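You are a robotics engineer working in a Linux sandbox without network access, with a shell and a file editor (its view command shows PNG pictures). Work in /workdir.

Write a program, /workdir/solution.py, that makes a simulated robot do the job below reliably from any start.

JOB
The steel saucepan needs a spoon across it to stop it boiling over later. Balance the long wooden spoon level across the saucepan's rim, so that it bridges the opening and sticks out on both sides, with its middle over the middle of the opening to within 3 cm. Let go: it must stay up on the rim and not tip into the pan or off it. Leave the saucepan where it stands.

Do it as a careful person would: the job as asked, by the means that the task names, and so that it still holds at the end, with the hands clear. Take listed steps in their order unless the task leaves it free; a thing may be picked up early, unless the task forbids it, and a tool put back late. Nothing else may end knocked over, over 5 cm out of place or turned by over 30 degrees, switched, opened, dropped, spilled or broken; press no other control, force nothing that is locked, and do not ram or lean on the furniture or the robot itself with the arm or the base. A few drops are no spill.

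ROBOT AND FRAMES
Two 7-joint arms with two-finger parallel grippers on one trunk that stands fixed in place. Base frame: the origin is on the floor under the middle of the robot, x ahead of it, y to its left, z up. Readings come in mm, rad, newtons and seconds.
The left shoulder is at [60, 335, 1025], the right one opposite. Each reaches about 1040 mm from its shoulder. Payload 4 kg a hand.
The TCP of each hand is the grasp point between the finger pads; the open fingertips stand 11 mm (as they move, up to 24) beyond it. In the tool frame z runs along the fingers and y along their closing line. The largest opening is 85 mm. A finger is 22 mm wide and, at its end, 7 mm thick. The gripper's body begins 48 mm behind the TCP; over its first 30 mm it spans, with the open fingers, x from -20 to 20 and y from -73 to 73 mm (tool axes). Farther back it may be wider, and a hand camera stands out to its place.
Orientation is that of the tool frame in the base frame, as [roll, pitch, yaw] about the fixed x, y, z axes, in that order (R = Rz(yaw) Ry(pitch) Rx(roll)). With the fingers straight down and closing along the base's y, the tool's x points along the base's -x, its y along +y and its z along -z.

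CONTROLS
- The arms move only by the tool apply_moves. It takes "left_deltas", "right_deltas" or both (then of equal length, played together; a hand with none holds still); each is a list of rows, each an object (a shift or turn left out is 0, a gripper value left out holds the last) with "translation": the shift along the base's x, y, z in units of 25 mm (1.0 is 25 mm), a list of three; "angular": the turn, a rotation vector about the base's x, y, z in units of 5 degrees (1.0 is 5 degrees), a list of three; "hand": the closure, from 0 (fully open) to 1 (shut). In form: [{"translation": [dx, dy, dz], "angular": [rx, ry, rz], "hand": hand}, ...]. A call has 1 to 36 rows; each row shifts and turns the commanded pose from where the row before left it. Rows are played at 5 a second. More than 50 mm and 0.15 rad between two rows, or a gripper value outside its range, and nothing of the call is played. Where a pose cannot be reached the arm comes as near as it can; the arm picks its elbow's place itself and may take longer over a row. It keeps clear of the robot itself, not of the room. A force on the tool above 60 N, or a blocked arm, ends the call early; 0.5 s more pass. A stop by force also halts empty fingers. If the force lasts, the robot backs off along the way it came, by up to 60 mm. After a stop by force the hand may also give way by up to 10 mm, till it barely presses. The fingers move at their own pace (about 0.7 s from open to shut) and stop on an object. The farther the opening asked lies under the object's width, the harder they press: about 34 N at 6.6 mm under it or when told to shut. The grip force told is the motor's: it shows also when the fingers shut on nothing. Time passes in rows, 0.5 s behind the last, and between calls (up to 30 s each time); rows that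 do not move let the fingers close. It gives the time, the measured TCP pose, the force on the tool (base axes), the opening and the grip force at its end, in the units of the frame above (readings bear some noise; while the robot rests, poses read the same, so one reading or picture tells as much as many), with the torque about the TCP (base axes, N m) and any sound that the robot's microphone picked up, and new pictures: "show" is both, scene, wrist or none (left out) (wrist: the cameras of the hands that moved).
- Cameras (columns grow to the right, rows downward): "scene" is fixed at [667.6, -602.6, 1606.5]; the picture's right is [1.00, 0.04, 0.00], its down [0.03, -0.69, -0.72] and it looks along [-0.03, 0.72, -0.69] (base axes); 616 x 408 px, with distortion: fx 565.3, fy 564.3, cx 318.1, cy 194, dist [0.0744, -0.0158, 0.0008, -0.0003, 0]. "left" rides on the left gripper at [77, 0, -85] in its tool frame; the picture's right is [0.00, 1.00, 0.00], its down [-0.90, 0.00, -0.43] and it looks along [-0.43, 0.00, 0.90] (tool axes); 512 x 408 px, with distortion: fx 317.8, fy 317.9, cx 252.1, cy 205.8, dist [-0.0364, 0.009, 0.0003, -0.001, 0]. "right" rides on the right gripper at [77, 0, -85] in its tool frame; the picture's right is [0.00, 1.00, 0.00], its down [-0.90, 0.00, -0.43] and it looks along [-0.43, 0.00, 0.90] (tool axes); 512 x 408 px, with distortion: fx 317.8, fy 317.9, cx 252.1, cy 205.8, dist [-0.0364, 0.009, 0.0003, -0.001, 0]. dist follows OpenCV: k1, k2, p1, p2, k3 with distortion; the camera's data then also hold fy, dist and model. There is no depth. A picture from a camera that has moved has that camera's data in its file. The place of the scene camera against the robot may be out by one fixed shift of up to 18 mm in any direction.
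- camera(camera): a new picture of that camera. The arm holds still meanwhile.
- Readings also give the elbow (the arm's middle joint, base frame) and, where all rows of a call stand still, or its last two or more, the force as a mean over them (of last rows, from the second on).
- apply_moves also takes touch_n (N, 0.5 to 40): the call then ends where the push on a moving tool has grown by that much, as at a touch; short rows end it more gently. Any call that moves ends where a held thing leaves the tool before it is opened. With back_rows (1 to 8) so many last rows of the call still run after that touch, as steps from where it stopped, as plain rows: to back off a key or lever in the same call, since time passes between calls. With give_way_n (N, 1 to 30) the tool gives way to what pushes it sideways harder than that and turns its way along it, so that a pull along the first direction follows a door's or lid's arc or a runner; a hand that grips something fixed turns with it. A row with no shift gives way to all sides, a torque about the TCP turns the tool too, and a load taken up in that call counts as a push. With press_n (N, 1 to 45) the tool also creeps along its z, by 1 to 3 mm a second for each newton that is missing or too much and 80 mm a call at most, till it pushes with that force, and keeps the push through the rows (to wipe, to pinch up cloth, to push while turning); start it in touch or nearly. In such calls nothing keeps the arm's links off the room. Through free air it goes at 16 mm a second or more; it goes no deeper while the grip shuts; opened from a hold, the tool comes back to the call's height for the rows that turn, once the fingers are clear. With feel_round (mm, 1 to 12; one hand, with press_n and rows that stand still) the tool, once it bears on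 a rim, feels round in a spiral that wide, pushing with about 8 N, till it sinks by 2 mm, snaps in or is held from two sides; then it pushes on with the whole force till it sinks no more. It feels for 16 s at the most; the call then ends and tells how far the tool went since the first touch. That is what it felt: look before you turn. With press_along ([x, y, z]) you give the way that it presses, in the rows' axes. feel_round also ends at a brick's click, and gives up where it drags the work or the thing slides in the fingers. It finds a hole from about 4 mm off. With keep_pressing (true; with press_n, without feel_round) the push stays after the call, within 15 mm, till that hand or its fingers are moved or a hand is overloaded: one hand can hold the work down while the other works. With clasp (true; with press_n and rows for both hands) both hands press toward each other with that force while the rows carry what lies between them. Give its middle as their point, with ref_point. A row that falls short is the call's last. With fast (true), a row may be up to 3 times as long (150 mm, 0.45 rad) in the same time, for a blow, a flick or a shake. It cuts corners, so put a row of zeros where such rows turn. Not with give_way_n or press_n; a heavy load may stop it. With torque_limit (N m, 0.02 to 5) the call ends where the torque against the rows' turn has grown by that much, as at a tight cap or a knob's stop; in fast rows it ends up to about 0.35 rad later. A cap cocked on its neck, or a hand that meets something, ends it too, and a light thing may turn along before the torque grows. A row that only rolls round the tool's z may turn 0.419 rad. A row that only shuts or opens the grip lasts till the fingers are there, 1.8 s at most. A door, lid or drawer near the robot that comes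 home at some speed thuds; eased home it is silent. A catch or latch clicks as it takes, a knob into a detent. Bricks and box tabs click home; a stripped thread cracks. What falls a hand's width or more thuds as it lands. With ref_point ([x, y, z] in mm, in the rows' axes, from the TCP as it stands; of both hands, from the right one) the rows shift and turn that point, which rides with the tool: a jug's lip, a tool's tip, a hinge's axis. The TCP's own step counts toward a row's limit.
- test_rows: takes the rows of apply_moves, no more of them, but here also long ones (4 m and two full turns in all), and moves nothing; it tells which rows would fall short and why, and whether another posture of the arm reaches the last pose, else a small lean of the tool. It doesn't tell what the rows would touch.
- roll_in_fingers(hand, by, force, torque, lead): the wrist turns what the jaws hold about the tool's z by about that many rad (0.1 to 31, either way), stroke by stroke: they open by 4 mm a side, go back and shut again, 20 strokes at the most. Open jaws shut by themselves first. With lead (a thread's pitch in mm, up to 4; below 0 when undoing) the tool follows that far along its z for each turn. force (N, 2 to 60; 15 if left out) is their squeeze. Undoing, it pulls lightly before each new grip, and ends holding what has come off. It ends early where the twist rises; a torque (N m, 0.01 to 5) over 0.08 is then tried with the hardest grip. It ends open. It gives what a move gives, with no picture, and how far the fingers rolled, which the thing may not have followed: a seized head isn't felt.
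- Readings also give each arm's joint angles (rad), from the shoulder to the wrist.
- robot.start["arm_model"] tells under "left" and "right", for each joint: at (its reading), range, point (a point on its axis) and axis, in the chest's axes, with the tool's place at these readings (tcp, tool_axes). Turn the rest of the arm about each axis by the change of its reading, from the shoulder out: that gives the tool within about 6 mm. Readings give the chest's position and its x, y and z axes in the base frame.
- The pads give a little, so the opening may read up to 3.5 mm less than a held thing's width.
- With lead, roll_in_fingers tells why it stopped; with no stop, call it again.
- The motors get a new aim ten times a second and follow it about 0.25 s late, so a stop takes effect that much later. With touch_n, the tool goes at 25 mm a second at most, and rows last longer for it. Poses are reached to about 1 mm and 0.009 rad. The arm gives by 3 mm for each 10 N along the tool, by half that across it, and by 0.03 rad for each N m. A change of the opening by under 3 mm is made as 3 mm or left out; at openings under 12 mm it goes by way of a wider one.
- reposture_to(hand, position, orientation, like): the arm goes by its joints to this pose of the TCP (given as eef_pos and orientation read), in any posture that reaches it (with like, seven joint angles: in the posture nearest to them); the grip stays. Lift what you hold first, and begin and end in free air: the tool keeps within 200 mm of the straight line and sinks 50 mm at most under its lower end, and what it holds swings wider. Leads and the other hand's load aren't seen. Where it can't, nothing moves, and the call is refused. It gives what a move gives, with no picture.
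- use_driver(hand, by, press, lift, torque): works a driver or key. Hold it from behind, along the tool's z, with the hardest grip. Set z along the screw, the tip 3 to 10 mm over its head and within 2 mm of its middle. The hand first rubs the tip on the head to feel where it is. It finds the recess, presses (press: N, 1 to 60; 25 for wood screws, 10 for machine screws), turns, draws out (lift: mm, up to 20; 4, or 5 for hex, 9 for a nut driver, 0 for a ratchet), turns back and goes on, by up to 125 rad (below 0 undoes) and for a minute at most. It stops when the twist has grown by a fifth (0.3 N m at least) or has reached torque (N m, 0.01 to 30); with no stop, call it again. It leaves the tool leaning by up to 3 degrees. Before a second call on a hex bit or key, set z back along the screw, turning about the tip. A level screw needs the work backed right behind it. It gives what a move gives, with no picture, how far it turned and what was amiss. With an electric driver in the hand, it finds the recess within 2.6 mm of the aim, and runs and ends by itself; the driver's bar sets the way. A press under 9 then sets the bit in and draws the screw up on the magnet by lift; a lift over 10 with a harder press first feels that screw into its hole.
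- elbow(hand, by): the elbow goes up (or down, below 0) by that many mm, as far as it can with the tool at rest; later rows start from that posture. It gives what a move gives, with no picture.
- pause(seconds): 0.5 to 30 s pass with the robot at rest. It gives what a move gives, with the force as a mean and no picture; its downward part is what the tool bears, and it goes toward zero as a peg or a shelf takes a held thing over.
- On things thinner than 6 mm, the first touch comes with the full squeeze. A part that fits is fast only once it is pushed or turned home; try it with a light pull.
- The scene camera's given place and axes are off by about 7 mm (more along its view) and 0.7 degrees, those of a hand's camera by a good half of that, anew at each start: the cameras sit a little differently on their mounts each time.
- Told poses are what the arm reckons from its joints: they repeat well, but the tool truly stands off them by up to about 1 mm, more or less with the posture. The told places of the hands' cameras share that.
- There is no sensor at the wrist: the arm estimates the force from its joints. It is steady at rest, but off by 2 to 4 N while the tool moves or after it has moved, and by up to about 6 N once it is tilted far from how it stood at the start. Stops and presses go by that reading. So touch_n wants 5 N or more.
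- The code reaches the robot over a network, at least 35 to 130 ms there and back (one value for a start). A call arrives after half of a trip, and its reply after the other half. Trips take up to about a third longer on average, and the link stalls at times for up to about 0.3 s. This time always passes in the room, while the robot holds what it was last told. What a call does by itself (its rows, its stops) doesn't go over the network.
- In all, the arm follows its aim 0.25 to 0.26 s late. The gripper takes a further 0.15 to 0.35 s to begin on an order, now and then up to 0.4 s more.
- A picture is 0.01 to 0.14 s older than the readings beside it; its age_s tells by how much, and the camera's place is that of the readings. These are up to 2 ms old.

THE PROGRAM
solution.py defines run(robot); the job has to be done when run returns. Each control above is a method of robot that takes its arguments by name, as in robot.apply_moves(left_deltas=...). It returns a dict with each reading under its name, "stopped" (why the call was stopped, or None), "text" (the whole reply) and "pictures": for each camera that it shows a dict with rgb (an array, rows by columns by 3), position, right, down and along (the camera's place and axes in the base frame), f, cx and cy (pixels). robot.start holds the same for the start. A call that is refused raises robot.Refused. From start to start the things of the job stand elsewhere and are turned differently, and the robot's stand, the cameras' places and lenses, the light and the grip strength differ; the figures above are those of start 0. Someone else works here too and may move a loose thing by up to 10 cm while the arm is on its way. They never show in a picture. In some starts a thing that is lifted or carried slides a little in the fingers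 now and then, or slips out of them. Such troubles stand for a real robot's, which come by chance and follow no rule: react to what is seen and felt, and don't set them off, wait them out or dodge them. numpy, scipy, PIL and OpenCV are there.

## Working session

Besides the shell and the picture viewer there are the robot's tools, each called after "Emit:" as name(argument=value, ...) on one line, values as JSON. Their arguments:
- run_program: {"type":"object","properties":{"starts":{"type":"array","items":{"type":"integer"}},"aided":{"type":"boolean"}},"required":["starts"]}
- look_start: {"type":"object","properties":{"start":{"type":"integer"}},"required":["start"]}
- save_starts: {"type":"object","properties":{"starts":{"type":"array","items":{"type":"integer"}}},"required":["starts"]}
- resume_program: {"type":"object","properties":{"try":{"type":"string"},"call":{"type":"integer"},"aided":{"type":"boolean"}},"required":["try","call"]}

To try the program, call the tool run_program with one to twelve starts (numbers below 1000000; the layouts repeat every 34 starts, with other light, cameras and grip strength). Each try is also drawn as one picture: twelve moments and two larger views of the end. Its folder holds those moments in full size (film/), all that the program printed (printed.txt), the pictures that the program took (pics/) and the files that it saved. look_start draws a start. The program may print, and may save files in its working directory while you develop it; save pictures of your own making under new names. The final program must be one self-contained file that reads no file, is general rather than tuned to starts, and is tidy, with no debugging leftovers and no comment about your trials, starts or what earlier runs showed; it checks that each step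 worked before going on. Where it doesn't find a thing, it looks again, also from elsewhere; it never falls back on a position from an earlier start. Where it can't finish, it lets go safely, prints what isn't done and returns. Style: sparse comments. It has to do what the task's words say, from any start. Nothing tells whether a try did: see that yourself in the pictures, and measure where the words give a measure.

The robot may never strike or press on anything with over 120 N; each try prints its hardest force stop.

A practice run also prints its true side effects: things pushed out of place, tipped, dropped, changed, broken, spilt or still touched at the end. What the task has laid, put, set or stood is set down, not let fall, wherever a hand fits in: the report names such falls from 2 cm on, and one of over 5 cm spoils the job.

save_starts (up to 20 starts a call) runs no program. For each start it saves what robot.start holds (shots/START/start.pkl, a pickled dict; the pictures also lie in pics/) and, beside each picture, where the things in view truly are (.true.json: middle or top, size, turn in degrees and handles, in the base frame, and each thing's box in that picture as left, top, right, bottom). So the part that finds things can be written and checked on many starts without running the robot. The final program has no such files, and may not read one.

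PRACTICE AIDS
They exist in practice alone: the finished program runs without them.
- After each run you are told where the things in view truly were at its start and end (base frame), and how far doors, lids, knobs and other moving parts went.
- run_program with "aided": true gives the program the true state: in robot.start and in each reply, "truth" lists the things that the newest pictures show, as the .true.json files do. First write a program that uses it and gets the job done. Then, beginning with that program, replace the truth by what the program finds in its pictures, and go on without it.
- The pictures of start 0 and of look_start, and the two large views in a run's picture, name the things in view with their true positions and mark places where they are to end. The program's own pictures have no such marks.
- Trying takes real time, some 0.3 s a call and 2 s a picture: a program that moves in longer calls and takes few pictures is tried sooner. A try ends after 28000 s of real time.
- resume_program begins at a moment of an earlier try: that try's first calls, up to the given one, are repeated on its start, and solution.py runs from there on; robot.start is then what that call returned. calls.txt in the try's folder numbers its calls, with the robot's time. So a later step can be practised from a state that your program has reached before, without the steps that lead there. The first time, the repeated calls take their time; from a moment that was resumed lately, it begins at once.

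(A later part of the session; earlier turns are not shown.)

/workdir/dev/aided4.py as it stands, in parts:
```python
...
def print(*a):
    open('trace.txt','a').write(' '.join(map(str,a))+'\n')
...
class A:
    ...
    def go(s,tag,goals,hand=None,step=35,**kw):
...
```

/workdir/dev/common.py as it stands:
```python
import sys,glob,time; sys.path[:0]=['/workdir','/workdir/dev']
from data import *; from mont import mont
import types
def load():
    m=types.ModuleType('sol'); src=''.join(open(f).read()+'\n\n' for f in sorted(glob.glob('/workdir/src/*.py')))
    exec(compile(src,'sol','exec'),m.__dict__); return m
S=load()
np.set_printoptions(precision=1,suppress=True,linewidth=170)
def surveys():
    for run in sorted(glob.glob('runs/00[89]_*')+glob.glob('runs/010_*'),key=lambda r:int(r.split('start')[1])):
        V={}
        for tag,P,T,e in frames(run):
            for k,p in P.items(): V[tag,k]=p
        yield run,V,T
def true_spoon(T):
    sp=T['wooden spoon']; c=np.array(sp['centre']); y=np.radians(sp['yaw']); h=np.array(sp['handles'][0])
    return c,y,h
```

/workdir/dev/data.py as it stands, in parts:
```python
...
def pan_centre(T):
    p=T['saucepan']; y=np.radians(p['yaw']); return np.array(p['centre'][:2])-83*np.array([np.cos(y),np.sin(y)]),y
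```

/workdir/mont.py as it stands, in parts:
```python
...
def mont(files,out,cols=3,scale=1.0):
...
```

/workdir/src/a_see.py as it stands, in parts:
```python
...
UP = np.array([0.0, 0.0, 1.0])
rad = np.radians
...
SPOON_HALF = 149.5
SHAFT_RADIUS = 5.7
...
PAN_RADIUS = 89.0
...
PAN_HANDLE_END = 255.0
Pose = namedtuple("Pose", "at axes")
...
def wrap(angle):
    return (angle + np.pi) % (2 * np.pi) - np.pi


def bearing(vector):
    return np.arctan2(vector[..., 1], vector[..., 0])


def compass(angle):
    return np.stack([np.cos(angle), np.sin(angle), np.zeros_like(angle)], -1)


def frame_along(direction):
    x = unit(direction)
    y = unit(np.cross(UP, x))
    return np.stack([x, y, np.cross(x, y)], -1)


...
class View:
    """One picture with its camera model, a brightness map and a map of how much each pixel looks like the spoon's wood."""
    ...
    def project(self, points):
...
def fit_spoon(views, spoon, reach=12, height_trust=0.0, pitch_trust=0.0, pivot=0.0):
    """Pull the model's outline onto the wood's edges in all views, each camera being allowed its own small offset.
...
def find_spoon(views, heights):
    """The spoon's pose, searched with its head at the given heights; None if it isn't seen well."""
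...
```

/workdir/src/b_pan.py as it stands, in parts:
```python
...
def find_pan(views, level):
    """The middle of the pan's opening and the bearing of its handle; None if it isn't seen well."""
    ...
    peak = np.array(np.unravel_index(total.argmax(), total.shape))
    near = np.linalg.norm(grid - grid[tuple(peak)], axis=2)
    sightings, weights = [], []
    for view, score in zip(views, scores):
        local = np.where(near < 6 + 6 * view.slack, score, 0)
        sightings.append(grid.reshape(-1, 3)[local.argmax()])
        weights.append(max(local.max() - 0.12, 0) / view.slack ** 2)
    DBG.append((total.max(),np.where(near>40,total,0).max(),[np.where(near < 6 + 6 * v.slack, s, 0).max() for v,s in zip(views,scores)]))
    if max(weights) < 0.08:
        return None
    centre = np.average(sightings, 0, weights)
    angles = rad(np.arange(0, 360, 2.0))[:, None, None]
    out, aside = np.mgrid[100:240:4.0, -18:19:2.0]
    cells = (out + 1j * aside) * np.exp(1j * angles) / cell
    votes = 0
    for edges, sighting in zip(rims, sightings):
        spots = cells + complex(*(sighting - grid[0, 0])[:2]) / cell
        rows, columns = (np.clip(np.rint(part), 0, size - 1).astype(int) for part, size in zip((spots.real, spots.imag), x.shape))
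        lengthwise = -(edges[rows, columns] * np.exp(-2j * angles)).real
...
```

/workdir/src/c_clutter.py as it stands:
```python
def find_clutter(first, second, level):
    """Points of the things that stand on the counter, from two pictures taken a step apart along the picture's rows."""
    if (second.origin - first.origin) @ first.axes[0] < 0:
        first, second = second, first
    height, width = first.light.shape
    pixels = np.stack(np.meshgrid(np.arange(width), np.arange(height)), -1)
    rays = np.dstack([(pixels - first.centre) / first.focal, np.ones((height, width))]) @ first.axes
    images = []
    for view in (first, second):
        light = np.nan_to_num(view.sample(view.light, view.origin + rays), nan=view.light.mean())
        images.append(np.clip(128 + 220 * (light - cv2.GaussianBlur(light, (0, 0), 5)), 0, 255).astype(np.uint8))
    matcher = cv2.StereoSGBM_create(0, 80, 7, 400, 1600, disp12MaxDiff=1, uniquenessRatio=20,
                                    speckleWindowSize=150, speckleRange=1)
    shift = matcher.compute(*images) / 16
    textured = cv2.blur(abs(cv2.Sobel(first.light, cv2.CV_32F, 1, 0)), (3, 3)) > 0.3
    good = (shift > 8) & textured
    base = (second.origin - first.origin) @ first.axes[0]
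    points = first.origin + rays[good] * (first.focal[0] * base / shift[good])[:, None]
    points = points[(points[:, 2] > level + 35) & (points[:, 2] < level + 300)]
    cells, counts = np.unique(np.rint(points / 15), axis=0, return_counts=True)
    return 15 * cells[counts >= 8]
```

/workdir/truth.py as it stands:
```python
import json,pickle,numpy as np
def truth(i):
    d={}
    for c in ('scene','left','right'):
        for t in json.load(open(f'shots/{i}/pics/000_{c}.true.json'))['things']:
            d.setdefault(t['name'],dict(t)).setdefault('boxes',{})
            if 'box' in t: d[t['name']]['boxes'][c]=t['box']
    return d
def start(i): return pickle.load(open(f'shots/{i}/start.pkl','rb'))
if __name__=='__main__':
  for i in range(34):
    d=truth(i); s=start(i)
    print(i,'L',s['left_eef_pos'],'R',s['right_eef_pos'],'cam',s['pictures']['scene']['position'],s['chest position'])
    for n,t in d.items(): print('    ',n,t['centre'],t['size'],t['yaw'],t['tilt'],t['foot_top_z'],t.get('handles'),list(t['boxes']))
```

View /workdir/mine/a.png

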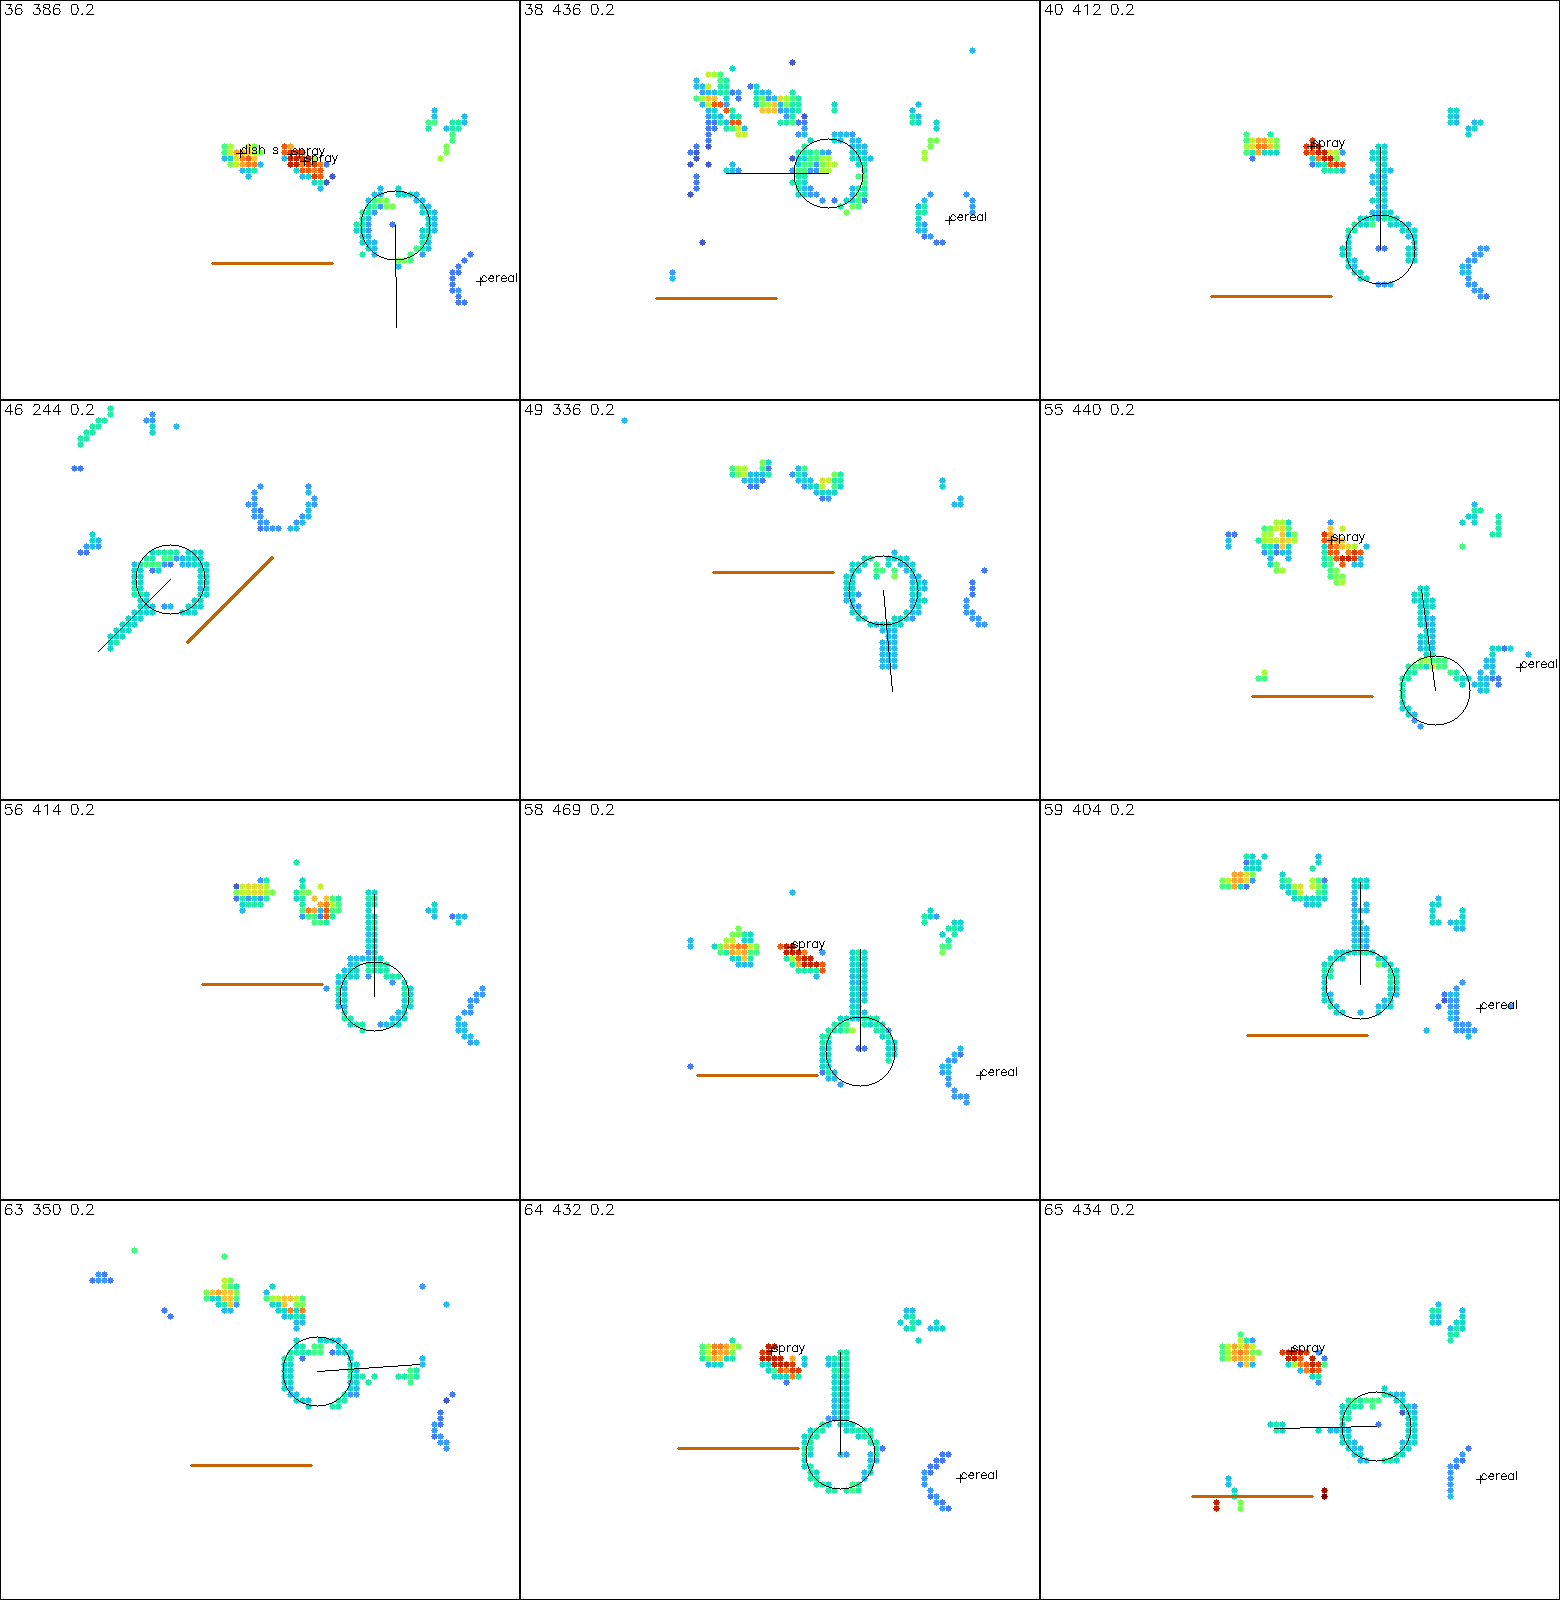

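```bash
cd /workdir && python - <<'E'
from truth import *
s=start(0); m=s['arm_model']
for h in ('left','right'):
    print(h,{k:(v if k!='joints' else '') for k,v in m[h].items()} if isinstance(m[h],dict) else m[h])
    if isinstance(m[h],dict) and 'joints' in m[h]:
        for j in m[h]['joints']: print('  ',j)
print([k for k in s])
import json,glob
for f in sorted(glob.glob('runs/*/log.json')):
    L=json.load(open(f)); prev={}
    for e in L:
        if e['tag'] in('closed','lift0'): break
        for t in e['truth'] or []:
            n=t['name']; c=np.array(t['centre'])
            if n in prev and np.linalg.norm(c-prev[n][0])>5: print(f[5:-9],e['tag'],e['time'],n,prev[n],c,t['yaw'])
            prev[n]=(c,t['yaw'])
E
```

```text
left {'at': [0.0384, 0.31102, -0.61348, 1.27374, 0.17593, 1.60919, 2.51991], 'range': [[-3.05433, 3.05433], [-2.19911, 2.19911], [-3.05433, 3.05433], [0.03491, 2.53073], [-3.05433, 3.05433], [-2.04204, 2.04204], [-3.05433, 3.05433]], 'point': [[60.0, 330.0, -128.4], [60.2, 335.4, 0.0], [124.8, 339.3, 200.3], [185.5, 331.7, 401.7], [351.0, 205.3, 411.0], [436.9, 143.5, 415.2], [436.9, 143.0, 247.7]], 'axis': [[0.0, 0.0, -1.0], [0.0385, 0.9993, 0.0], [0.3059, -0.0118, 0.952], [0.5792, 0.7959, -0.1762], [0.8121, -0.5822, 0.0394], [0.5827, 0.8127, -0.0014], [0.0001, -0.0018, -1.0]], 'slides': [False, False, False, False, False, False, False], 'tcp': [436.9, 142.8, 105.7], 'tool_axes': [[-1.0, 0.0003, -0.0001], [0.0003, 1.0, -0.0018], [0.0001, -0.0018, -1.0]]}
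right {'at': [-0.52831, 0.196, -1.00688, 1.46503, 0.1665, 1.57167, 2.6728], 'range': [[-3.05433, 3.05433], [-2.19911, 2.19911], [-3.05433, 3.05433], [0.03491, 2.53073], [-3.05433, 3.05433], [-2.04204, 2.04204], [-3.05433, 3.05433]], 'point': [[60.0, -330.0, -128.4], [57.3, -334.6, 0.0], [89.4, -360.8, 206.4], [122.0, -375.8, 413.8], [305.0, -275.9, 414.8], [399.3, -227.8, 414.8], [399.3, -227.9, 247.4]], 'axis': [[0.0, 0.0, 1.0], [0.5041, 0.8636, 0.0], [-0.1681, 0.0981, -0.9809], [-0.4465, 0.8795, 0.1645], [-0.8917, -0.4527, -0.0001], [-0.4527, 0.8917, -0.0013], [0.0001, 0.0015, 1.0]], 'slides': [False, False, False, False, False, False, False], 'tcp': [399.2, -228.1, 105.3], 'tool_axes': [[-1.0, -0.001, 0.0001], [-0.001, 1.0, -0.0015], [-0.0001, -0.0015, -1.0]]}
['stopped', 'text', 'time_s', 'left_eef_pos', 'left_orientation', 'left_ft_force', 'left_moment', 'left_width', 'left_grip_force', 'left_joint angles', 'left_elbow', 'right_eef_pos', 'right_orientation', 'right_ft_force', 'right_moment', 'right_width', 'right_grip_force', 'right_joint angles', 'right_elbow', 'chest position', 'chest axes', 'pictures', 'arm_model']Traceback (most recent call last):
  File "<stdin>", line 16, in <module>
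KeyError: 'yaw'
```

```bash
cd /workdir && python - <<'E'
import json,glob,numpy as np
for f in sorted(glob.glob('runs/*/log.json')):
    L=json.load(open(f)); prev={}
    for e in L:
        if e['tag'] in('closed','lift0'): break
        for t in e['truth'] or []:
            n=t['name']; c=np.array(t['centre'])
            if n in prev and np.linalg.norm(c-prev[n][0])>5: print(f[5:-9],e['tag'],e['time'],n,prev[n],c,t.get('yaw'))
            prev[n]=(c,t.get('yaw'))
from truth import *
print({tuple(start(i)['chest position']) for i in range(34)})
E
```

```text
005_start2 near 16.2 wooden spoon (array([592., -31., 923.]), -90.0) [614. -86. 922.] -89.0
005_start7 hover1 15.8 wooden spoon (array([ 538., -224.,  922.]), -90.0) [ 571. -187.  922.] -89.0
005_start7 back 16.9 wooden spoon (array([ 571., -187.,  922.]), -89.0) [ 575. -182.  922.] -89.0
006_start3 hover1 25.7 wooden spoon (array([ 525., -204.,  922.]), -90.0) [ 579. -249.  922.] -85.0
{(-0.2, 0.0, 1024.8), (-0.0, -0.0, 1024.7), (-0.1, -0.0, 1024.8), (-0.0, 0.1, 1024.8), (0.2, -0.0, 1024.8), (0.0, -0.0, 1024.9), (0.2, 0.1, 1024.6), (0.1, 0.3, 1024.7), (0.1, 0.0, 1024.7), (0.0, -0.1, 1025.0), (-0.1, 0.0, 1024.7), (-0.1, -0.2, 1024.8), (0.2, -0.2, 1024.8), (-0.0, 0.0, 1025.1), (-0.2, -0.1, 1024.6), (-0.0, -0.1, 1024.8), (0.1, -0.1, 1025.0), (0.1, 0.1, 1024.7), (-0.1, -0.1, 1024.8), (0.1, -0.2, 1024.9), (-0.1, 0.1, 1024.9), (0.0, -0.1, 1024.7), (-0.0, -0.0, 1024.8), (0.1, -0.0, 1024.6), (-0.1, 0.2, 1024.9), (0.1, 0.0, 1024.8), (0.2, -0.1, 1024.7)}
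```

```bash
cd /workdir && python - <<'E'
s=open('src/b_pan.py').read()
s='\n'.join(l for l in s.split('\n') if 'DBG' not in l)
s=s.replace("    if max(weights) < 0.08:\n        return None\n","    if max(weights) < 0.08 or total.max() < 0.25 * len(views):\n        return None\n")
open('src/b_pan.py','w').write(s)
s=open('src/c_clutter.py').read()
s=s.replace("    good = (shift > 8) & textured\n","""    dark = np.maximum(first.light, second.light) < np.median(first.light) - 0.6
    fingers = cv2.dilate((dark & (pixels[..., 1] > 0.6 * height)).astype(np.uint8), np.ones((21, 121))) > 0
    good = (shift > 8) & textured & ~fingers
""").replace("    return 15 * cells[counts >= 8]\n","""    points = 15 * cells[counts >= 8]
    return points[(np.linalg.norm(points[:, None] - points, axis=2) < 35).sum(1) >= 5]
""")
open('src/c_clutter.py','w').write(s)
s=open('src/a_see.py').read()
s+='''

def track_spoon(views, guess, pivot):
    """The spoon's pose close to a guess, or slid along its length from there; None if the first view doesn't show it."""
    best, best_score = None, -np.inf
    for slide in (0, -30, 30, -60, 60, -90, 90):
        start = Pose(guess.at + slide * guess.axes[:, 0], guess.axes)
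        spoon, matched = fit_spoon(views, start, reach=16, height_trust=0.5, pitch_trust=30, pivot=pivot - slide)
        score = (matched @ [0, 1, 0.4]).sum() - 0.25 * (slide != 0)
        if matched[0, 0] > 0.2 and score > best_score:
            best, best_score = spoon, score
    return best
'''
open('src/a_see.py','w').write(s)
E
cat > src/d_plan.py <<'E'
SIDES = {"left": 1, "right": -1}
SHOULDERS = {arm: np.array([60.0, 335.0 * side, 1025.0]) for arm, side in SIDES.items()}
UPPER_ARM, FOREARM, WRIST_TO_TCP = 420.8, 314.3, 309.5
CAMERA_ON_TOOL = np.array([77.0, 0.0, -85.0])
FULL_OPENING, NARROW_OPENING = 85.0, 36.0
PAD_CORNER = np.array([-11.0, 0.0, 23.5])
CARRY_MARGIN = 12.0
HEAD_BIAS = 6.0

# Balls (x, y, z, radius) that stand in for the hand, its fingers and the spoon in the clearance checks.
BODY_BALLS = np.array([(0, 0, -75, 30), (0, 0, -110, 43), (-45, 0, -100, 28), (77, 0, -95, 28), (60, 25, -150, 28),
                       (60, -25, -150, 28)] + [(0, 0, z, 48) for z in (-160, -210, -260, -310)], float)
FINGER_BALLS = np.array([(0, 20, 12, 10), (0, 23, -8, 12), (0, 38, -28, 14), (0, 46, -50, 15), (0, 53, -72, 15)], float)
SPOON_BALLS = np.array([(s, 0, 0, 6) for s in np.linspace(-144, 144, 17)]
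                       + [(s, t, 3, 8) for s in (88, 107, 126) for t in (-15, 15)], float)

Grip = namedtuple("Grip", "along opening before after")
Plan = namedtuple("Plan", "cost arm grip yaw")


def compose(outer, inner):
    return Pose(outer.at + (outer.axes @ inner.at[..., None])[..., 0], outer.axes @ inner.axes)


def invert(pose):
    return Pose(-pose.at @ pose.axes, pose.axes.T)


def raised(pose, height):
    return Pose(pose.at + height * UP, pose.axes)


def tool_axes(yaw, lean, roll=0.0):
    """Fingers down with the camera on the side that the yaw points to, then swung toward that side by the lean."""
    return Rotation.from_euler("ZXY", np.stack([yaw, roll, -lean], -1)).as_matrix() * [1, -1, -1]


def path(arm, start, goal, shares):
    """Tool poses at these shares of the straight way, turning the way round that the wrist can go."""
    ends = []
    for pose in (start, goal):
        yaw, roll, lean = Rotation.from_matrix(pose.axes * [1, -1, -1]).as_euler("ZXY") * [1, 1, -1]
        outward = bearing(pose.at - SHOULDERS[arm])
        ends.append(np.r_[pose.at, outward + wrap(yaw - outward), lean, roll])
    values = ends[0] + np.outer(shares, ends[1] - ends[0])
    return Pose(values[:, :3], tool_axes(*values[:, 3:].T))


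def joint_angles(arm, tool):
    """The joint angles with the elbow up, and the distance from shoulder to wrist."""
    wrist = tool.at - WRIST_TO_TCP * tool.axes[..., 2] - SHOULDERS[arm]
    span, swing = np.linalg.norm(wrist, axis=-1), bearing(wrist)
    elbow = np.arccos(np.clip((span ** 2 - UPPER_ARM ** 2 - FOREARM ** 2) / (2 * UPPER_ARM * FOREARM), -1, 1))
    shoulder = np.arccos(wrist[..., 2] / span) - np.arctan2(FOREARM * np.sin(elbow), UPPER_ARM + FOREARM * np.cos(elbow))
    forearm = Rotation.from_euler("ZY", np.stack([swing, shoulder + elbow], -1)).as_matrix()
    rest = np.swapaxes(forearm, -1, -2) @ tool.axes * [-1, -1, 1]
    roll, bend = bearing(rest[..., :, 2]), np.arccos(np.clip(rest[..., 2, 2], -1, 1))
    twist = np.arctan2(rest[..., 2, 1], -rest[..., 2, 0])
    side = SIDES[arm]
    return np.stack([-side * swing, shoulder, 0 * swing, elbow, side * roll, bend, side * twist], -1), span


def strain(arm, tool):
    """A cost for how near the pose is to the arm's limits; infinite beyond them."""
    joints, span = joint_angles(arm, tool)
    turn = wrap(bearing(-tool.axes[..., 1]) - np.pi / 2 - bearing(tool.at - SHOULDERS[arm]))
    within = ((span < 726) & (joints[..., 1] > -0.1) & (abs(joints[..., 4]) < 2.4) & (abs(joints[..., 5] - 1.1) < 0.85)
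              & (abs(joints[..., 6]) < 2.8) & (abs(turn) < rad(150)) & (tool.axes[..., 2, 2] < -0.5))
    return np.where(within, np.maximum(span - 680, 0) ** 2 / 100, np.inf)


def hand_balls(opening):
    fingers = FINGER_BALLS + [0, (opening - NARROW_OPENING) / 2, 0, 0]
    return np.vstack([BODY_BALLS, fingers, fingers * [1, -1, 1, 1]])


def placed(pose, balls):
    return pose.at[..., None, :] + balls[:, :3] @ np.swapaxes(pose.axes, -1, -2)


def pan_distance(pan, points):
    offset = points - pan.at
    wall = np.hypot(np.maximum(abs(np.hypot(offset[..., 0], offset[..., 1]) - (PAN_RADIUS - 4)) - 4, 0),
                    np.maximum(offset[..., 2], 0))
    out = compass(pan.heading)
    nearest = np.clip(offset @ out, PAN_RADIUS + 10, PAN_HANDLE_END - 10)[..., None] * out - 6 * UP
    return np.minimum(wall, np.linalg.norm(offset - nearest, axis=-1) - 14)


def seat(pan, yaw):
    """The spoon's pose on the rim. It is set a little toward its tail, which brings the heavy head nearer the middle."""
    return Pose(pan.at + SHAFT_RADIUS * UP - HEAD_BIAS * compass(yaw), frame_along(compass(yaw)))


class Scene:
    """Where the spoon, the pan, the counter top and the other things on it are."""

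    def __init__(self, spoon, pan, level, clutter):
        self.pan, self.level = pan, level
        self.flat = spoon.at[2] < level + 18 and abs(spoon.axes[2, 0]) < 0.12
        self.spoon = self.settled(spoon)
        clutter = clutter[(pan_distance(pan, clutter) > 28) & (np.linalg.norm((clutter - pan.at)[:, :2], axis=1) > PAN_RADIUS)
                          & (cKDTree(placed(spoon, SPOON_BALLS)).query(clutter)[0] > 35)]
        # The top of a tall thing may be out of the picture, so it counts as being as high as a bottle.
        columns = [(x, y, z) for x, y, top in clutter for z in np.arange(level + 285 if top > level + 110 else top, level, -15)]
        self.clutter = cKDTree(np.array(columns + [(1e4, 0, 0)]))

    def settled(self, spoon):
        if not self.flat:
            return spoon
        return Pose(np.r_[spoon.at[:2], self.level + SHAFT_RADIUS], frame_along(spoon.axes[:, 0] * [1, 1, 0]))

    def lift(self):
        """How far the spoon has to rise to pass over the rim."""
        lowest = self.spoon.at[2] - SPOON_HALF * abs(self.spoon.axes[2, 0]) - SHAFT_RADIUS
        return max(self.pan.at[2] - lowest, 0) + CARRY_MARGIN

    def pan_gap(self, pose, balls):
        return (pan_distance(self.pan, placed(pose, balls)) - balls[:, 3]).min(-1)

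    def clutter_gap(self, pose, balls):
        return (self.clutter.query(placed(pose, balls))[0] - balls[:, 3]).min(-1)

    def crowding(self, tool, grip, opening):
        """A cost for how near the hand comes to the pan, and hand and spoon to other things; infinite if they would touch."""
        balls = hand_balls(opening)
        pan_gap = np.min(self.pan_gap(tool, balls))
        gap = min(np.min(self.clutter_gap(tool, balls)), np.min(self.clutter_gap(compose(tool, invert(grip.after)), SPOON_BALLS)))
        return max(25 - pan_gap, 0) / 3 + max(50 - gap, 0) ** 2 / 60 if pan_gap > 8 and gap > 0 else np.inf

    def grips(self):
        """Ways to pinch the shaft, with their costs, as tool poses in the spoon's frame before and after the fingers close.

        A hand turned askew to the shaft reaches farther; closing the fingers then turns the spoon into line.
        """
        depth = SHAFT_RADIUS if self.flat else 13.0
        skews = (0, -12, 12, -24, 24, -36, 36, -48, 48) if self.flat else (0, -12, 12)
        alongs = (-130, -115, -55, -40, -20, 0, 20, 40)
        for facing, along, lean, skew in itertools.product((0, 180), alongs, (15, 25, 35, 45, 52), skews):
            poses = [Pose(np.array([along, 0, -depth]) - axes @ PAD_CORNER, axes)
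                     for axes in (tool_axes(rad(facing + skew), rad(lean)), tool_axes(rad(facing), rad(lean)))]
            cost = facing / 60 + ((along - 20) / 40) ** 2 + ((lean - 35) / 10) ** 2 / 2 + abs(skew) / 2.5
            yield cost, Grip(along, NARROW_OPENING + 0.4 * abs(skew), *poses)

    def plan(self, dislikes):
        """The cheapest arm, grip and bearing on the rim; None if there is none."""
        yaws = rad(np.arange(0, 360, 6.0))
        yaws = yaws[abs(np.sin(yaws - self.pan.heading)) > 0.55]
        seats = raised(seat(self.pan, yaws), CARRY_MARGIN)
        options = []
        for (cost, grip), arm in itertools.product(self.grips(), SIDES):
            grasp = compose(self.spoon, grip.before)
            reach = max(strain(arm, grasp), strain(arm, raised(grasp, self.lift())))
            if reach < np.inf:
                turns = wrap(yaws - bearing(compose(grasp, invert(grip.after)).axes[:, 0]))
                costs = np.maximum(strain(arm, compose(seats, grip.after)), reach) + 2 * abs(turns)
                options.append((cost + dislikes[arm] + costs, arm, grip, grasp))
        best = Plan(np.inf, None, None, None)
        for costs, arm, grip, grasp in sorted(options, key=lambda option: option[0].min()):
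            if costs.min() >= best.cost:
                break
            costs = costs + self.grasp_cost(grasp, grip)
            for k in np.argsort(costs):
                if costs[k] >= best.cost:
                    break
                over = compose(Pose(seats.at[k], seats.axes[k]), grip.after)
                way = path(arm, raised(grasp, self.lift()), over, np.linspace(0, 1, 7))
                cost = costs[k] + self.crowding(way, grip, NARROW_OPENING)
                if cost < best.cost and strain(arm, way).max() < np.inf:
                    best = Plan(cost, arm, grip, yaws[k])
        return best if best.arm else None

    def grasp_cost(self, grasp, grip):
        descent = Pose(grasp.at + np.outer(np.linspace(0, self.lift(), 5), UP), grasp.axes)
        turned = self.pan_gap(compose(grasp, invert(grip.after)), SPOON_BALLS)
        if turned < min(self.pan_gap(self.spoon, SPOON_BALLS) - 2, 10) or compose(grasp, Pose(PAD_CORNER, np.eye(3))).at[2] < self.level - 1:
            return np.inf
        return self.crowding(descent, grip, grip.opening)
E
cat > dev/t_plan.py <<'E'
from common import *
import pickle
D=[]
for run,V,T in surveys():
    views=[S.View(k,V[t,k]) for t,k in (('A','left'),('A','right'),('B','left'),('B','right'),('A','scene'))]
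    sp=S.find_spoon(views,np.arange(780,1150,8.)); level=sp.at[2]-6; pan=S.find_pan(views,level)
    cl=np.vstack([S.find_clutter(S.View(k,V['B',k]),S.View(k,V['C',k]),level) for k in ('left','right')])
    D.append((run,tuple(sp),tuple(pan),level,cl))
    sc=S.Scene(sp,pan,level,cl); t0=time.time(); p=sc.plan({'left':0,'right':0}); dt=time.time()-t0
    if p is None: print(run,'NONE'); continue
    g=S.compose(sc.spoon,p.grip.before); o=S.compose(S.seat(pan,p.yaw),p.grip.after); B=S.hand_balls(p.grip.opening)
    way=S.path(p.arm,S.raised(g,sc.lift()),S.raised(o,12),np.linspace(0,1,7))
    y=np.degrees(S.bearing(p.grip.before.axes[:,0])); lean=np.degrees(np.arcsin(p.grip.before.axes[2,0]))
    print(run[-7:],f'{dt:.1f}s cost {p.cost:.1f} {p.arm} s {p.grip.along} face {y:.0f} lean {lean:.0f} yaw {np.degrees(S.wrap(p.yaw)):.0f} span {S.joint_angles(p.arm,S.raised(g,105))[1]:.0f} {S.joint_angles(p.arm,o)[1]:.0f} pangap {sc.pan_gap(g,B):.0f} clut {sc.clutter_gap(way,B).min():.0f} {sc.clutter_gap(S.compose(way,S.invert(p.grip.after)),S.SPOON_BALLS).min():.0f}',S.joint_angles(p.arm,g)[0],S.joint_angles(p.arm,o)[0])
pickle.dump(D,open('dev/scenes.pkl','wb'))
E
python dev/t_plan.py
```

```text
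start34 0.3s cost 3.5 left s 20 face 0 lean 45 yaw -66 span 647 677 pangap 137 clut 165 122 [ 0.   0.9 -0.   1.2 -0.8  1.2  1.9] [ 0.5  0.9 -0.   0.8 -0.6  0.9  0.9]
start35 0.4s cost 3.5 left s 0 face 0 lean 35 yaw -66 span 602 676 pangap 31 clut 170 124 [ 0.4  0.7 -0.   1.4 -0.7  0.9  1.6] [ 0.5  0.8 -0.   0.8 -0.4  1.   0.8]
start36 0.4s cost 5.9 left s -20 face 0 lean 52 yaw -60 span 581 673 pangap 233 clut 52 72 [ 0.2  0.8 -0.   1.5 -1.1  1.1  2.1] [ 0.7  0.9 -0.   0.8 -0.5  0.6  0.6]
start37 0.4s cost 3.2 right s 20 face 0 lean 35 yaw -66 span 616 673 pangap 33 clut 170 101 [ 0.6  0.7  0.   1.4  0.5  1.4 -2.3] [ 0.4  0.8  0.   0.8  0.6  1.5 -1.6]
start38 0.3s cost 4.6 left s -40 face 0 lean 45 yaw -36 span 517 652 pangap 260 clut 58 49 [-0.2  0.6  0.   1.8 -0.8  1.2  2.3] [ 0.5  0.8 -0.   1.  -0.2  0.6  0.2]
start39 0.4s cost 13.6 right s -115 face 0 lean 35 yaw -60 span 684 669 pangap 26 clut 84 43 [ 0.4  0.9  0.   1.   0.5  1.6 -2.1] [ 0.5  0.8  0.   0.9  0.6  1.5 -1.6]
start40 0.5s cost 2.8 left s 0 face 0 lean 35 yaw -72 span 532 674 pangap 182 clut 167 112 [ 0.2  0.5 -0.   1.7 -0.8  0.9  1.9] [ 0.6  0.8 -0.   0.8 -0.4  1.   0.8]
start41 3.9s cost 41.4 right s -20 face 0 lean 35 yaw -54 span 632 651 pangap 55 clut 11 3 [ 0.6  0.8  0.   1.3  0.5  1.5 -2.3] [ 0.4  0.8  0.   1.   0.6  1.3 -1.5]
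start42 0.4s cost 4.7 right s 20 face 0 lean 35 yaw -24 span 645 648 pangap 93 clut 150 58 [ 0.7  0.8  0.   1.2  0.5  1.6 -2.4] [ 0.3  0.7  0.   1.   0.5  1.  -0.9]
start43 0.3s cost 3.2 left s 0 face 0 lean 45 yaw -60 span 609 666 pangap 205 clut 166 48 [ 0.2  0.8 -0.   1.4 -0.9  1.1  1.9] [ 0.7  0.9 -0.   0.9 -0.3  0.7  0.5]
start44 0.4s cost 4.0 left s 0 face 0 lean 45 yaw -66 span 563 678 pangap 141 clut 129 120 [ 0.2  0.7 -0.   1.6 -1.   1.   2. ] [ 0.5  0.9 -0.   0.8 -0.6  0.9  0.9]
start45 0.4s cost 4.1 left s 0 face 0 lean 45 yaw -66 span 564 680 pangap 153 clut 145 57 [ 0.2  0.7 -0.   1.6 -1.   1.   2. ] [ 0.6  0.9 -0.   0.8 -0.5  0.8  0.8]
start46 0.2s cost 14.2 left s -115 face 0 lean 35 yaw -12 span 554 517 pangap 20 clut 233 72 [ 0.1  0.6 -0.   1.6 -0.7  0.6  1.3] [ 0.1  0.4 -0.   1.6 -0.1  0.5  0.2]
start47 0.3s cost 1.6 left s 0 face 0 lean 35 yaw -60 span 535 678 pangap 212 clut 178 136 [ 0.1  0.5 -0.   1.7 -0.8  1.   1.9] [ 0.6  0.8 -0.   0.8 -0.3  0.9  0.5]
start48 0.3s cost 4.0 left s 0 face 0 lean 52 yaw -48 span 557 666 pangap 213 clut 157 107 [ 0.1  0.7 -0.   1.6 -1.1  1.1  2.2] [ 0.6  0.9 -0.   0.9 -0.4  0.5  0.5]
start49 0.2s cost 15.7 left s -20 face 24 lean 52 yaw -54 span 689 684 pangap 186 clut 200 123 [ 0.1  1.  -0.   0.9 -1.   1.   1.6] [ 0.6  1.  -0.   0.8 -0.5  0.6  0.7]
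start50 0.8s cost 12.8 left s -55 face 12 lean 45 yaw -42 span 545 686 pangap 215 clut 41 43 [ 0.3  0.6 -0.   1.6 -1.1  0.8  1.9] [ 0.7  0.9 -0.   0.7 -0.   0.7  0. ]
start51 0.3s cost 3.9 left s 0 face 0 lean 45 yaw -48 span 585 667 pangap 216 clut 133 46 [ 0.2  0.7 -0.   1.5 -1.   1.   1.9] [ 0.9  0.9 -0.   0.9  0.1  0.6 -0.1]
start52 0.4s cost 4.8 left s -20 face 0 lean 45 yaw -42 span 572 645 pangap 144 clut 52 87 [ 0.2  0.7 -0.   1.5 -1.   1.   2. ] [ 0.7  0.8 -0.   1.  -0.1  0.6  0.2]
start53 0.4s cost 5.9 left s -20 face 0 lean 35 yaw -30 span 543 623 pangap 201 clut 46 44 [ 0.   0.5 -0.   1.7 -0.7  1.   2. ] [ 0.7  0.7 -0.   1.1  0.2  0.8 -0.3]
start54 0.3s cost 3.2 right s 20 face 0 lean 35 yaw -66 span 579 663 pangap 27 clut 201 98 [ 0.4  0.6  0.   1.5  0.6  1.3 -2.2] [ 0.3  0.8  0.   0.9  0.6  1.4 -1.6]
start55 0.4s cost 2.4 left s 0 face 0 lean 45 yaw -90 span 527 674 pangap 209 clut 137 41 [ 0.3  0.6 -0.   1.7 -1.1  0.9  2. ] [ 0.8  0.9 -0.   0.8 -0.7  0.9  1.1]
start56 0.2s cost 15.6 left s -20 face 24 lean 52 yaw -42 span 669 682 pangap 191 clut 152 72 [ 0.1  1.  -0.   1.  -1.   0.9  1.6] [ 0.7  0.9 -0.   0.8 -0.   0.5  0. ]
start57 0.3s cost 3.6 left s 0 face 0 lean 45 yaw -66 span 657 673 pangap 237 clut 118 46 [ 0.1  0.9 -0.   1.1 -0.9  1.2  1.8] [ 0.7  0.9 -0.   0.8 -0.5  0.8  0.7]
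start58 0.4s cost 2.8 left s 20 face 0 lean 35 yaw -66 span 584 673 pangap 129 clut 176 128 [ 0.2  0.6 -0.   1.5 -0.7  1.   1.7] [ 0.7  0.8 -0.   0.8 -0.3  1.   0.6]
start59 0.3s cost 5.3 left s 20 face 0 lean 52 yaw -48 span 648 675 pangap 57 clut 186 95 [ 0.2  0.9 -0.   1.1 -1.   1.1  1.9] [ 0.5  0.9 -0.   0.8 -0.5  0.6  0.7]
start60 0.4s cost 3.3 left s 20 face 0 lean 45 yaw -78 span 560 676 pangap 82 clut 137 132 [ 0.3  0.7 -0.   1.6 -1.   0.9  1.9] [ 0.5  0.9 -0.   0.8 -0.7  1.   1.1]
start61 0.2s cost 7.7 left s -40 face 0 lean 52 yaw -48 span 680 680 pangap 59 clut 192 87 [ 0.3  1.  -0.   0.9 -1.   1.1  1.7] [ 0.6  0.9 -0.   0.8 -0.4  0.6  0.5]
start62 0.4s cost 3.6 right s 20 face 0 lean 35 yaw -54 span 644 678 pangap 45 clut 138 144 [ 0.7  0.8  0.   1.2  0.5  1.6 -2.4] [ 0.5  0.8  0.   0.8  0.6  1.4 -1.5]
start63 0.3s cost 5.5 left s 0 face 0 lean 52 yaw -48 span 569 679 pangap 172 clut 105 107 [ 0.1  0.8 -0.   1.5 -1.1  1.1  2.1] [ 0.5  0.9 -0.   0.8 -0.5  0.6  0.7]
start64 0.3s cost 2.2 left s 20 face 0 lean 35 yaw -84 span 633 671 pangap 122 clut 127 103 [ 0.1  0.8 -0.   1.3 -0.7  1.1  1.8] [ 0.5  0.8 -0.   0.8 -0.5  1.1  1.1]
start65 0.3s cost 3.0 left s 20 face 0 lean 45 yaw -48 span 512 647 pangap 127 clut 138 140 [ 0.   0.6 -0.   1.8 -1.   1.   2.2] [ 0.7  0.8 -0.   1.  -0.2  0.6  0.3]
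start66 0.3s cost 5.2 left s 0 face 0 lean 52 yaw -54 span 578 678 pangap 118 clut 184 103 [ 0.3  0.8 -0.   1.5 -1.2  0.9  2. ] [ 0.6  0.9 -0.   0.8 -0.5  0.6  0.7]
start67 0.3s cost 3.4 left s 20 face 0 lean 35 yaw -60 span 545 674 pangap 93 clut 133 159 [ 0.2  0.6 -0.   1.7 -0.8  0.9  1.8] [ 0.6  0.8 -0.   0.8 -0.3  0.9  0.6]
```

```bash
cd /workdir && cat > dev/t_clut.py <<'E'
from common import *
ims=[]
want=list(map(int,sys.argv[1:]))
for run,V,T in surveys():
    n=int(run.split('start')[1])
    if n not in want: continue
    im=np.full((408,512,3),255,np.uint8)
    f=lambda p:(int((500-p[1])*0.42),int((1250-p[0])*0.42))
    pics=[]
    for k in ('left','right'):
        v=S.View(k,V['B',k]); P=S.find_clutter(v,S.View(k,V['C',k]),914); pic_=V['B',k]['rgb'][:,:,::-1].copy()
        for p in sorted(P,key=lambda p:p[2]):
            col=tuple(map(int,cv2.applyColorMap(np.uint8([[(p[2]-914)/300*255]]),cv2.COLORMAP_TURBO)[0,0]))
            cv2.circle(im,f(p),3,col,-1 if k=='left' else 1); cv2.circle(pic_,tuple(v.project(p).astype(int).tolist()),2,col,-1)
        pics.append(pic_)
    c,y=pan_centre(T); cv2.circle(im,f(c),int(89*.42),(0,0,0),1); cv2.line(im,f(c),f(c+255*np.array([np.cos(y),np.sin(y)])),(0,0,0),1)
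    c,y,h=true_spoon(T); u=150*np.array([np.cos(y),np.sin(y),0]); cv2.line(im,f(c-u),f(c+u),(0,100,200),2)
    cv2.putText(im,f'{n}',(3,14),0,0.5,(0,0,0))
    ims+=[im]+pics
mont(ims,'mine/a.png',3,0.9)
E
python dev/t_clut.py 41 50 52 53
```

```text
(no output)
```

View /workdir/mine/a.png

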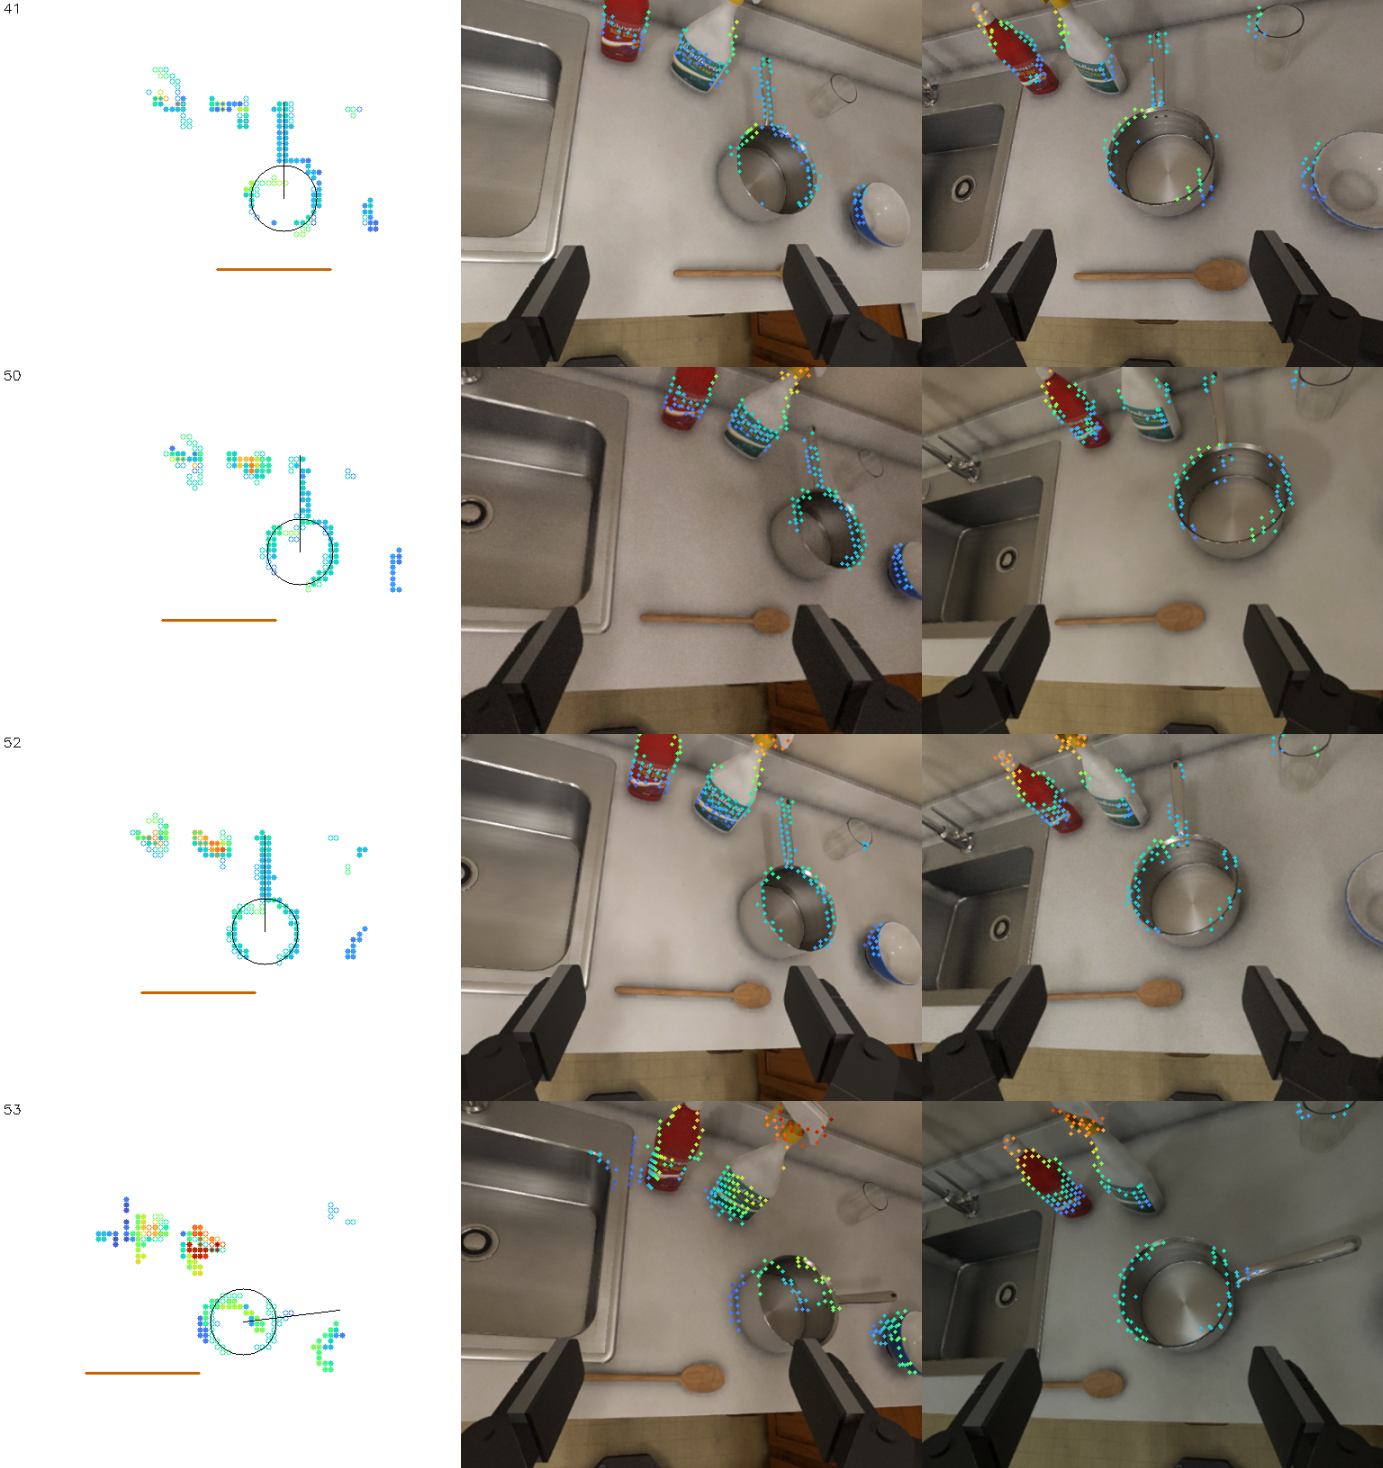

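```bash
cd /workdir && cat > dev/t_align.py <<'E'
from common import *
np.set_printoptions(precision=2)
R=[]
for run,V,T in surveys():
    c,y,h=true_spoon(T); u=np.array([np.cos(y),np.sin(y),0]); g=S.Pose(np.r_[c[:2],h[2]],S.frame_along(u))
    for k in ('left','right'):
        out=[]
        for t in 'ABC':
            v=S.View(k,V[t,k]); sp,m=S.fit_spoon([v],g,reach=16,height_trust=5,pitch_trust=300)
            out.append((sp.at-g.at)[:2] if m[0,1]>0.9 else np.full(2,np.nan))
        R.append(np.r_[out[1]-out[0],out[2]-out[1],V['B',k]['age_s'],V['C',k]['age_s']])
        if run[-2:] in ('41','50','52','53','38'): print(run,k,R[-1])
R=np.array(R); print(np.nanmean(R[::2],0),np.nanstd(R[::2],0)); print(np.nanmean(R[1::2],0),np.nanstd(R[1::2],0))
ok=~np.isnan(R).any(1); np.set_printoptions(precision=2)
for s in (0,1): Q=R[s::2][ok[s::2]]; print(np.corrcoef(Q.T)[4:,:4])
E
python dev/t_align.py
```

```text
runs/008_start38 left [ 0.6   1.28  1.33 -0.96  0.11  0.12]
runs/008_start38 right [-0.82  1.83 -2.11 -1.74  0.09  0.1 ]
runs/009_start41 left [ nan  nan  nan  nan 0.03 0.05]
runs/009_start41 right [0.81 0.78  nan  nan 0.04 0.05]
runs/009_start50 left [-2.05 -1.35 -0.01 -0.02  0.04  0.04]
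runs/009_start50 right [ 1.66  0.04 -1.02 -0.18  0.03  0.03]
runs/010_start52 left [-0.31  0.93  0.36  0.21  0.02  0.03]
runs/010_start52 right [ 0.9   0.06 -0.62  1.04  0.04  0.05]
runs/008_start53 left [ 0.32 -2.75 -1.78  3.31  0.13  0.12]
runs/008_start53 right [-0.59 -0.03 -0.73 -0.43  0.13  0.12]
[ 0.5   0.56 -0.35 -0.1   0.05  0.06] [1.23 1.92 0.75 1.58 0.04 0.03]
[ 0.41  0.24 -0.42  0.41  0.06  0.06] [1.18 0.74 0.67 0.76 0.03 0.04]
[[ 0.05 -0.16 -0.19  0.17]
 [ 0.04 -0.09 -0.14  0.26]]
[[ 0.21  0.2  -0.47  0.12]
 [ 0.27  0.07 -0.52  0.19]]
```

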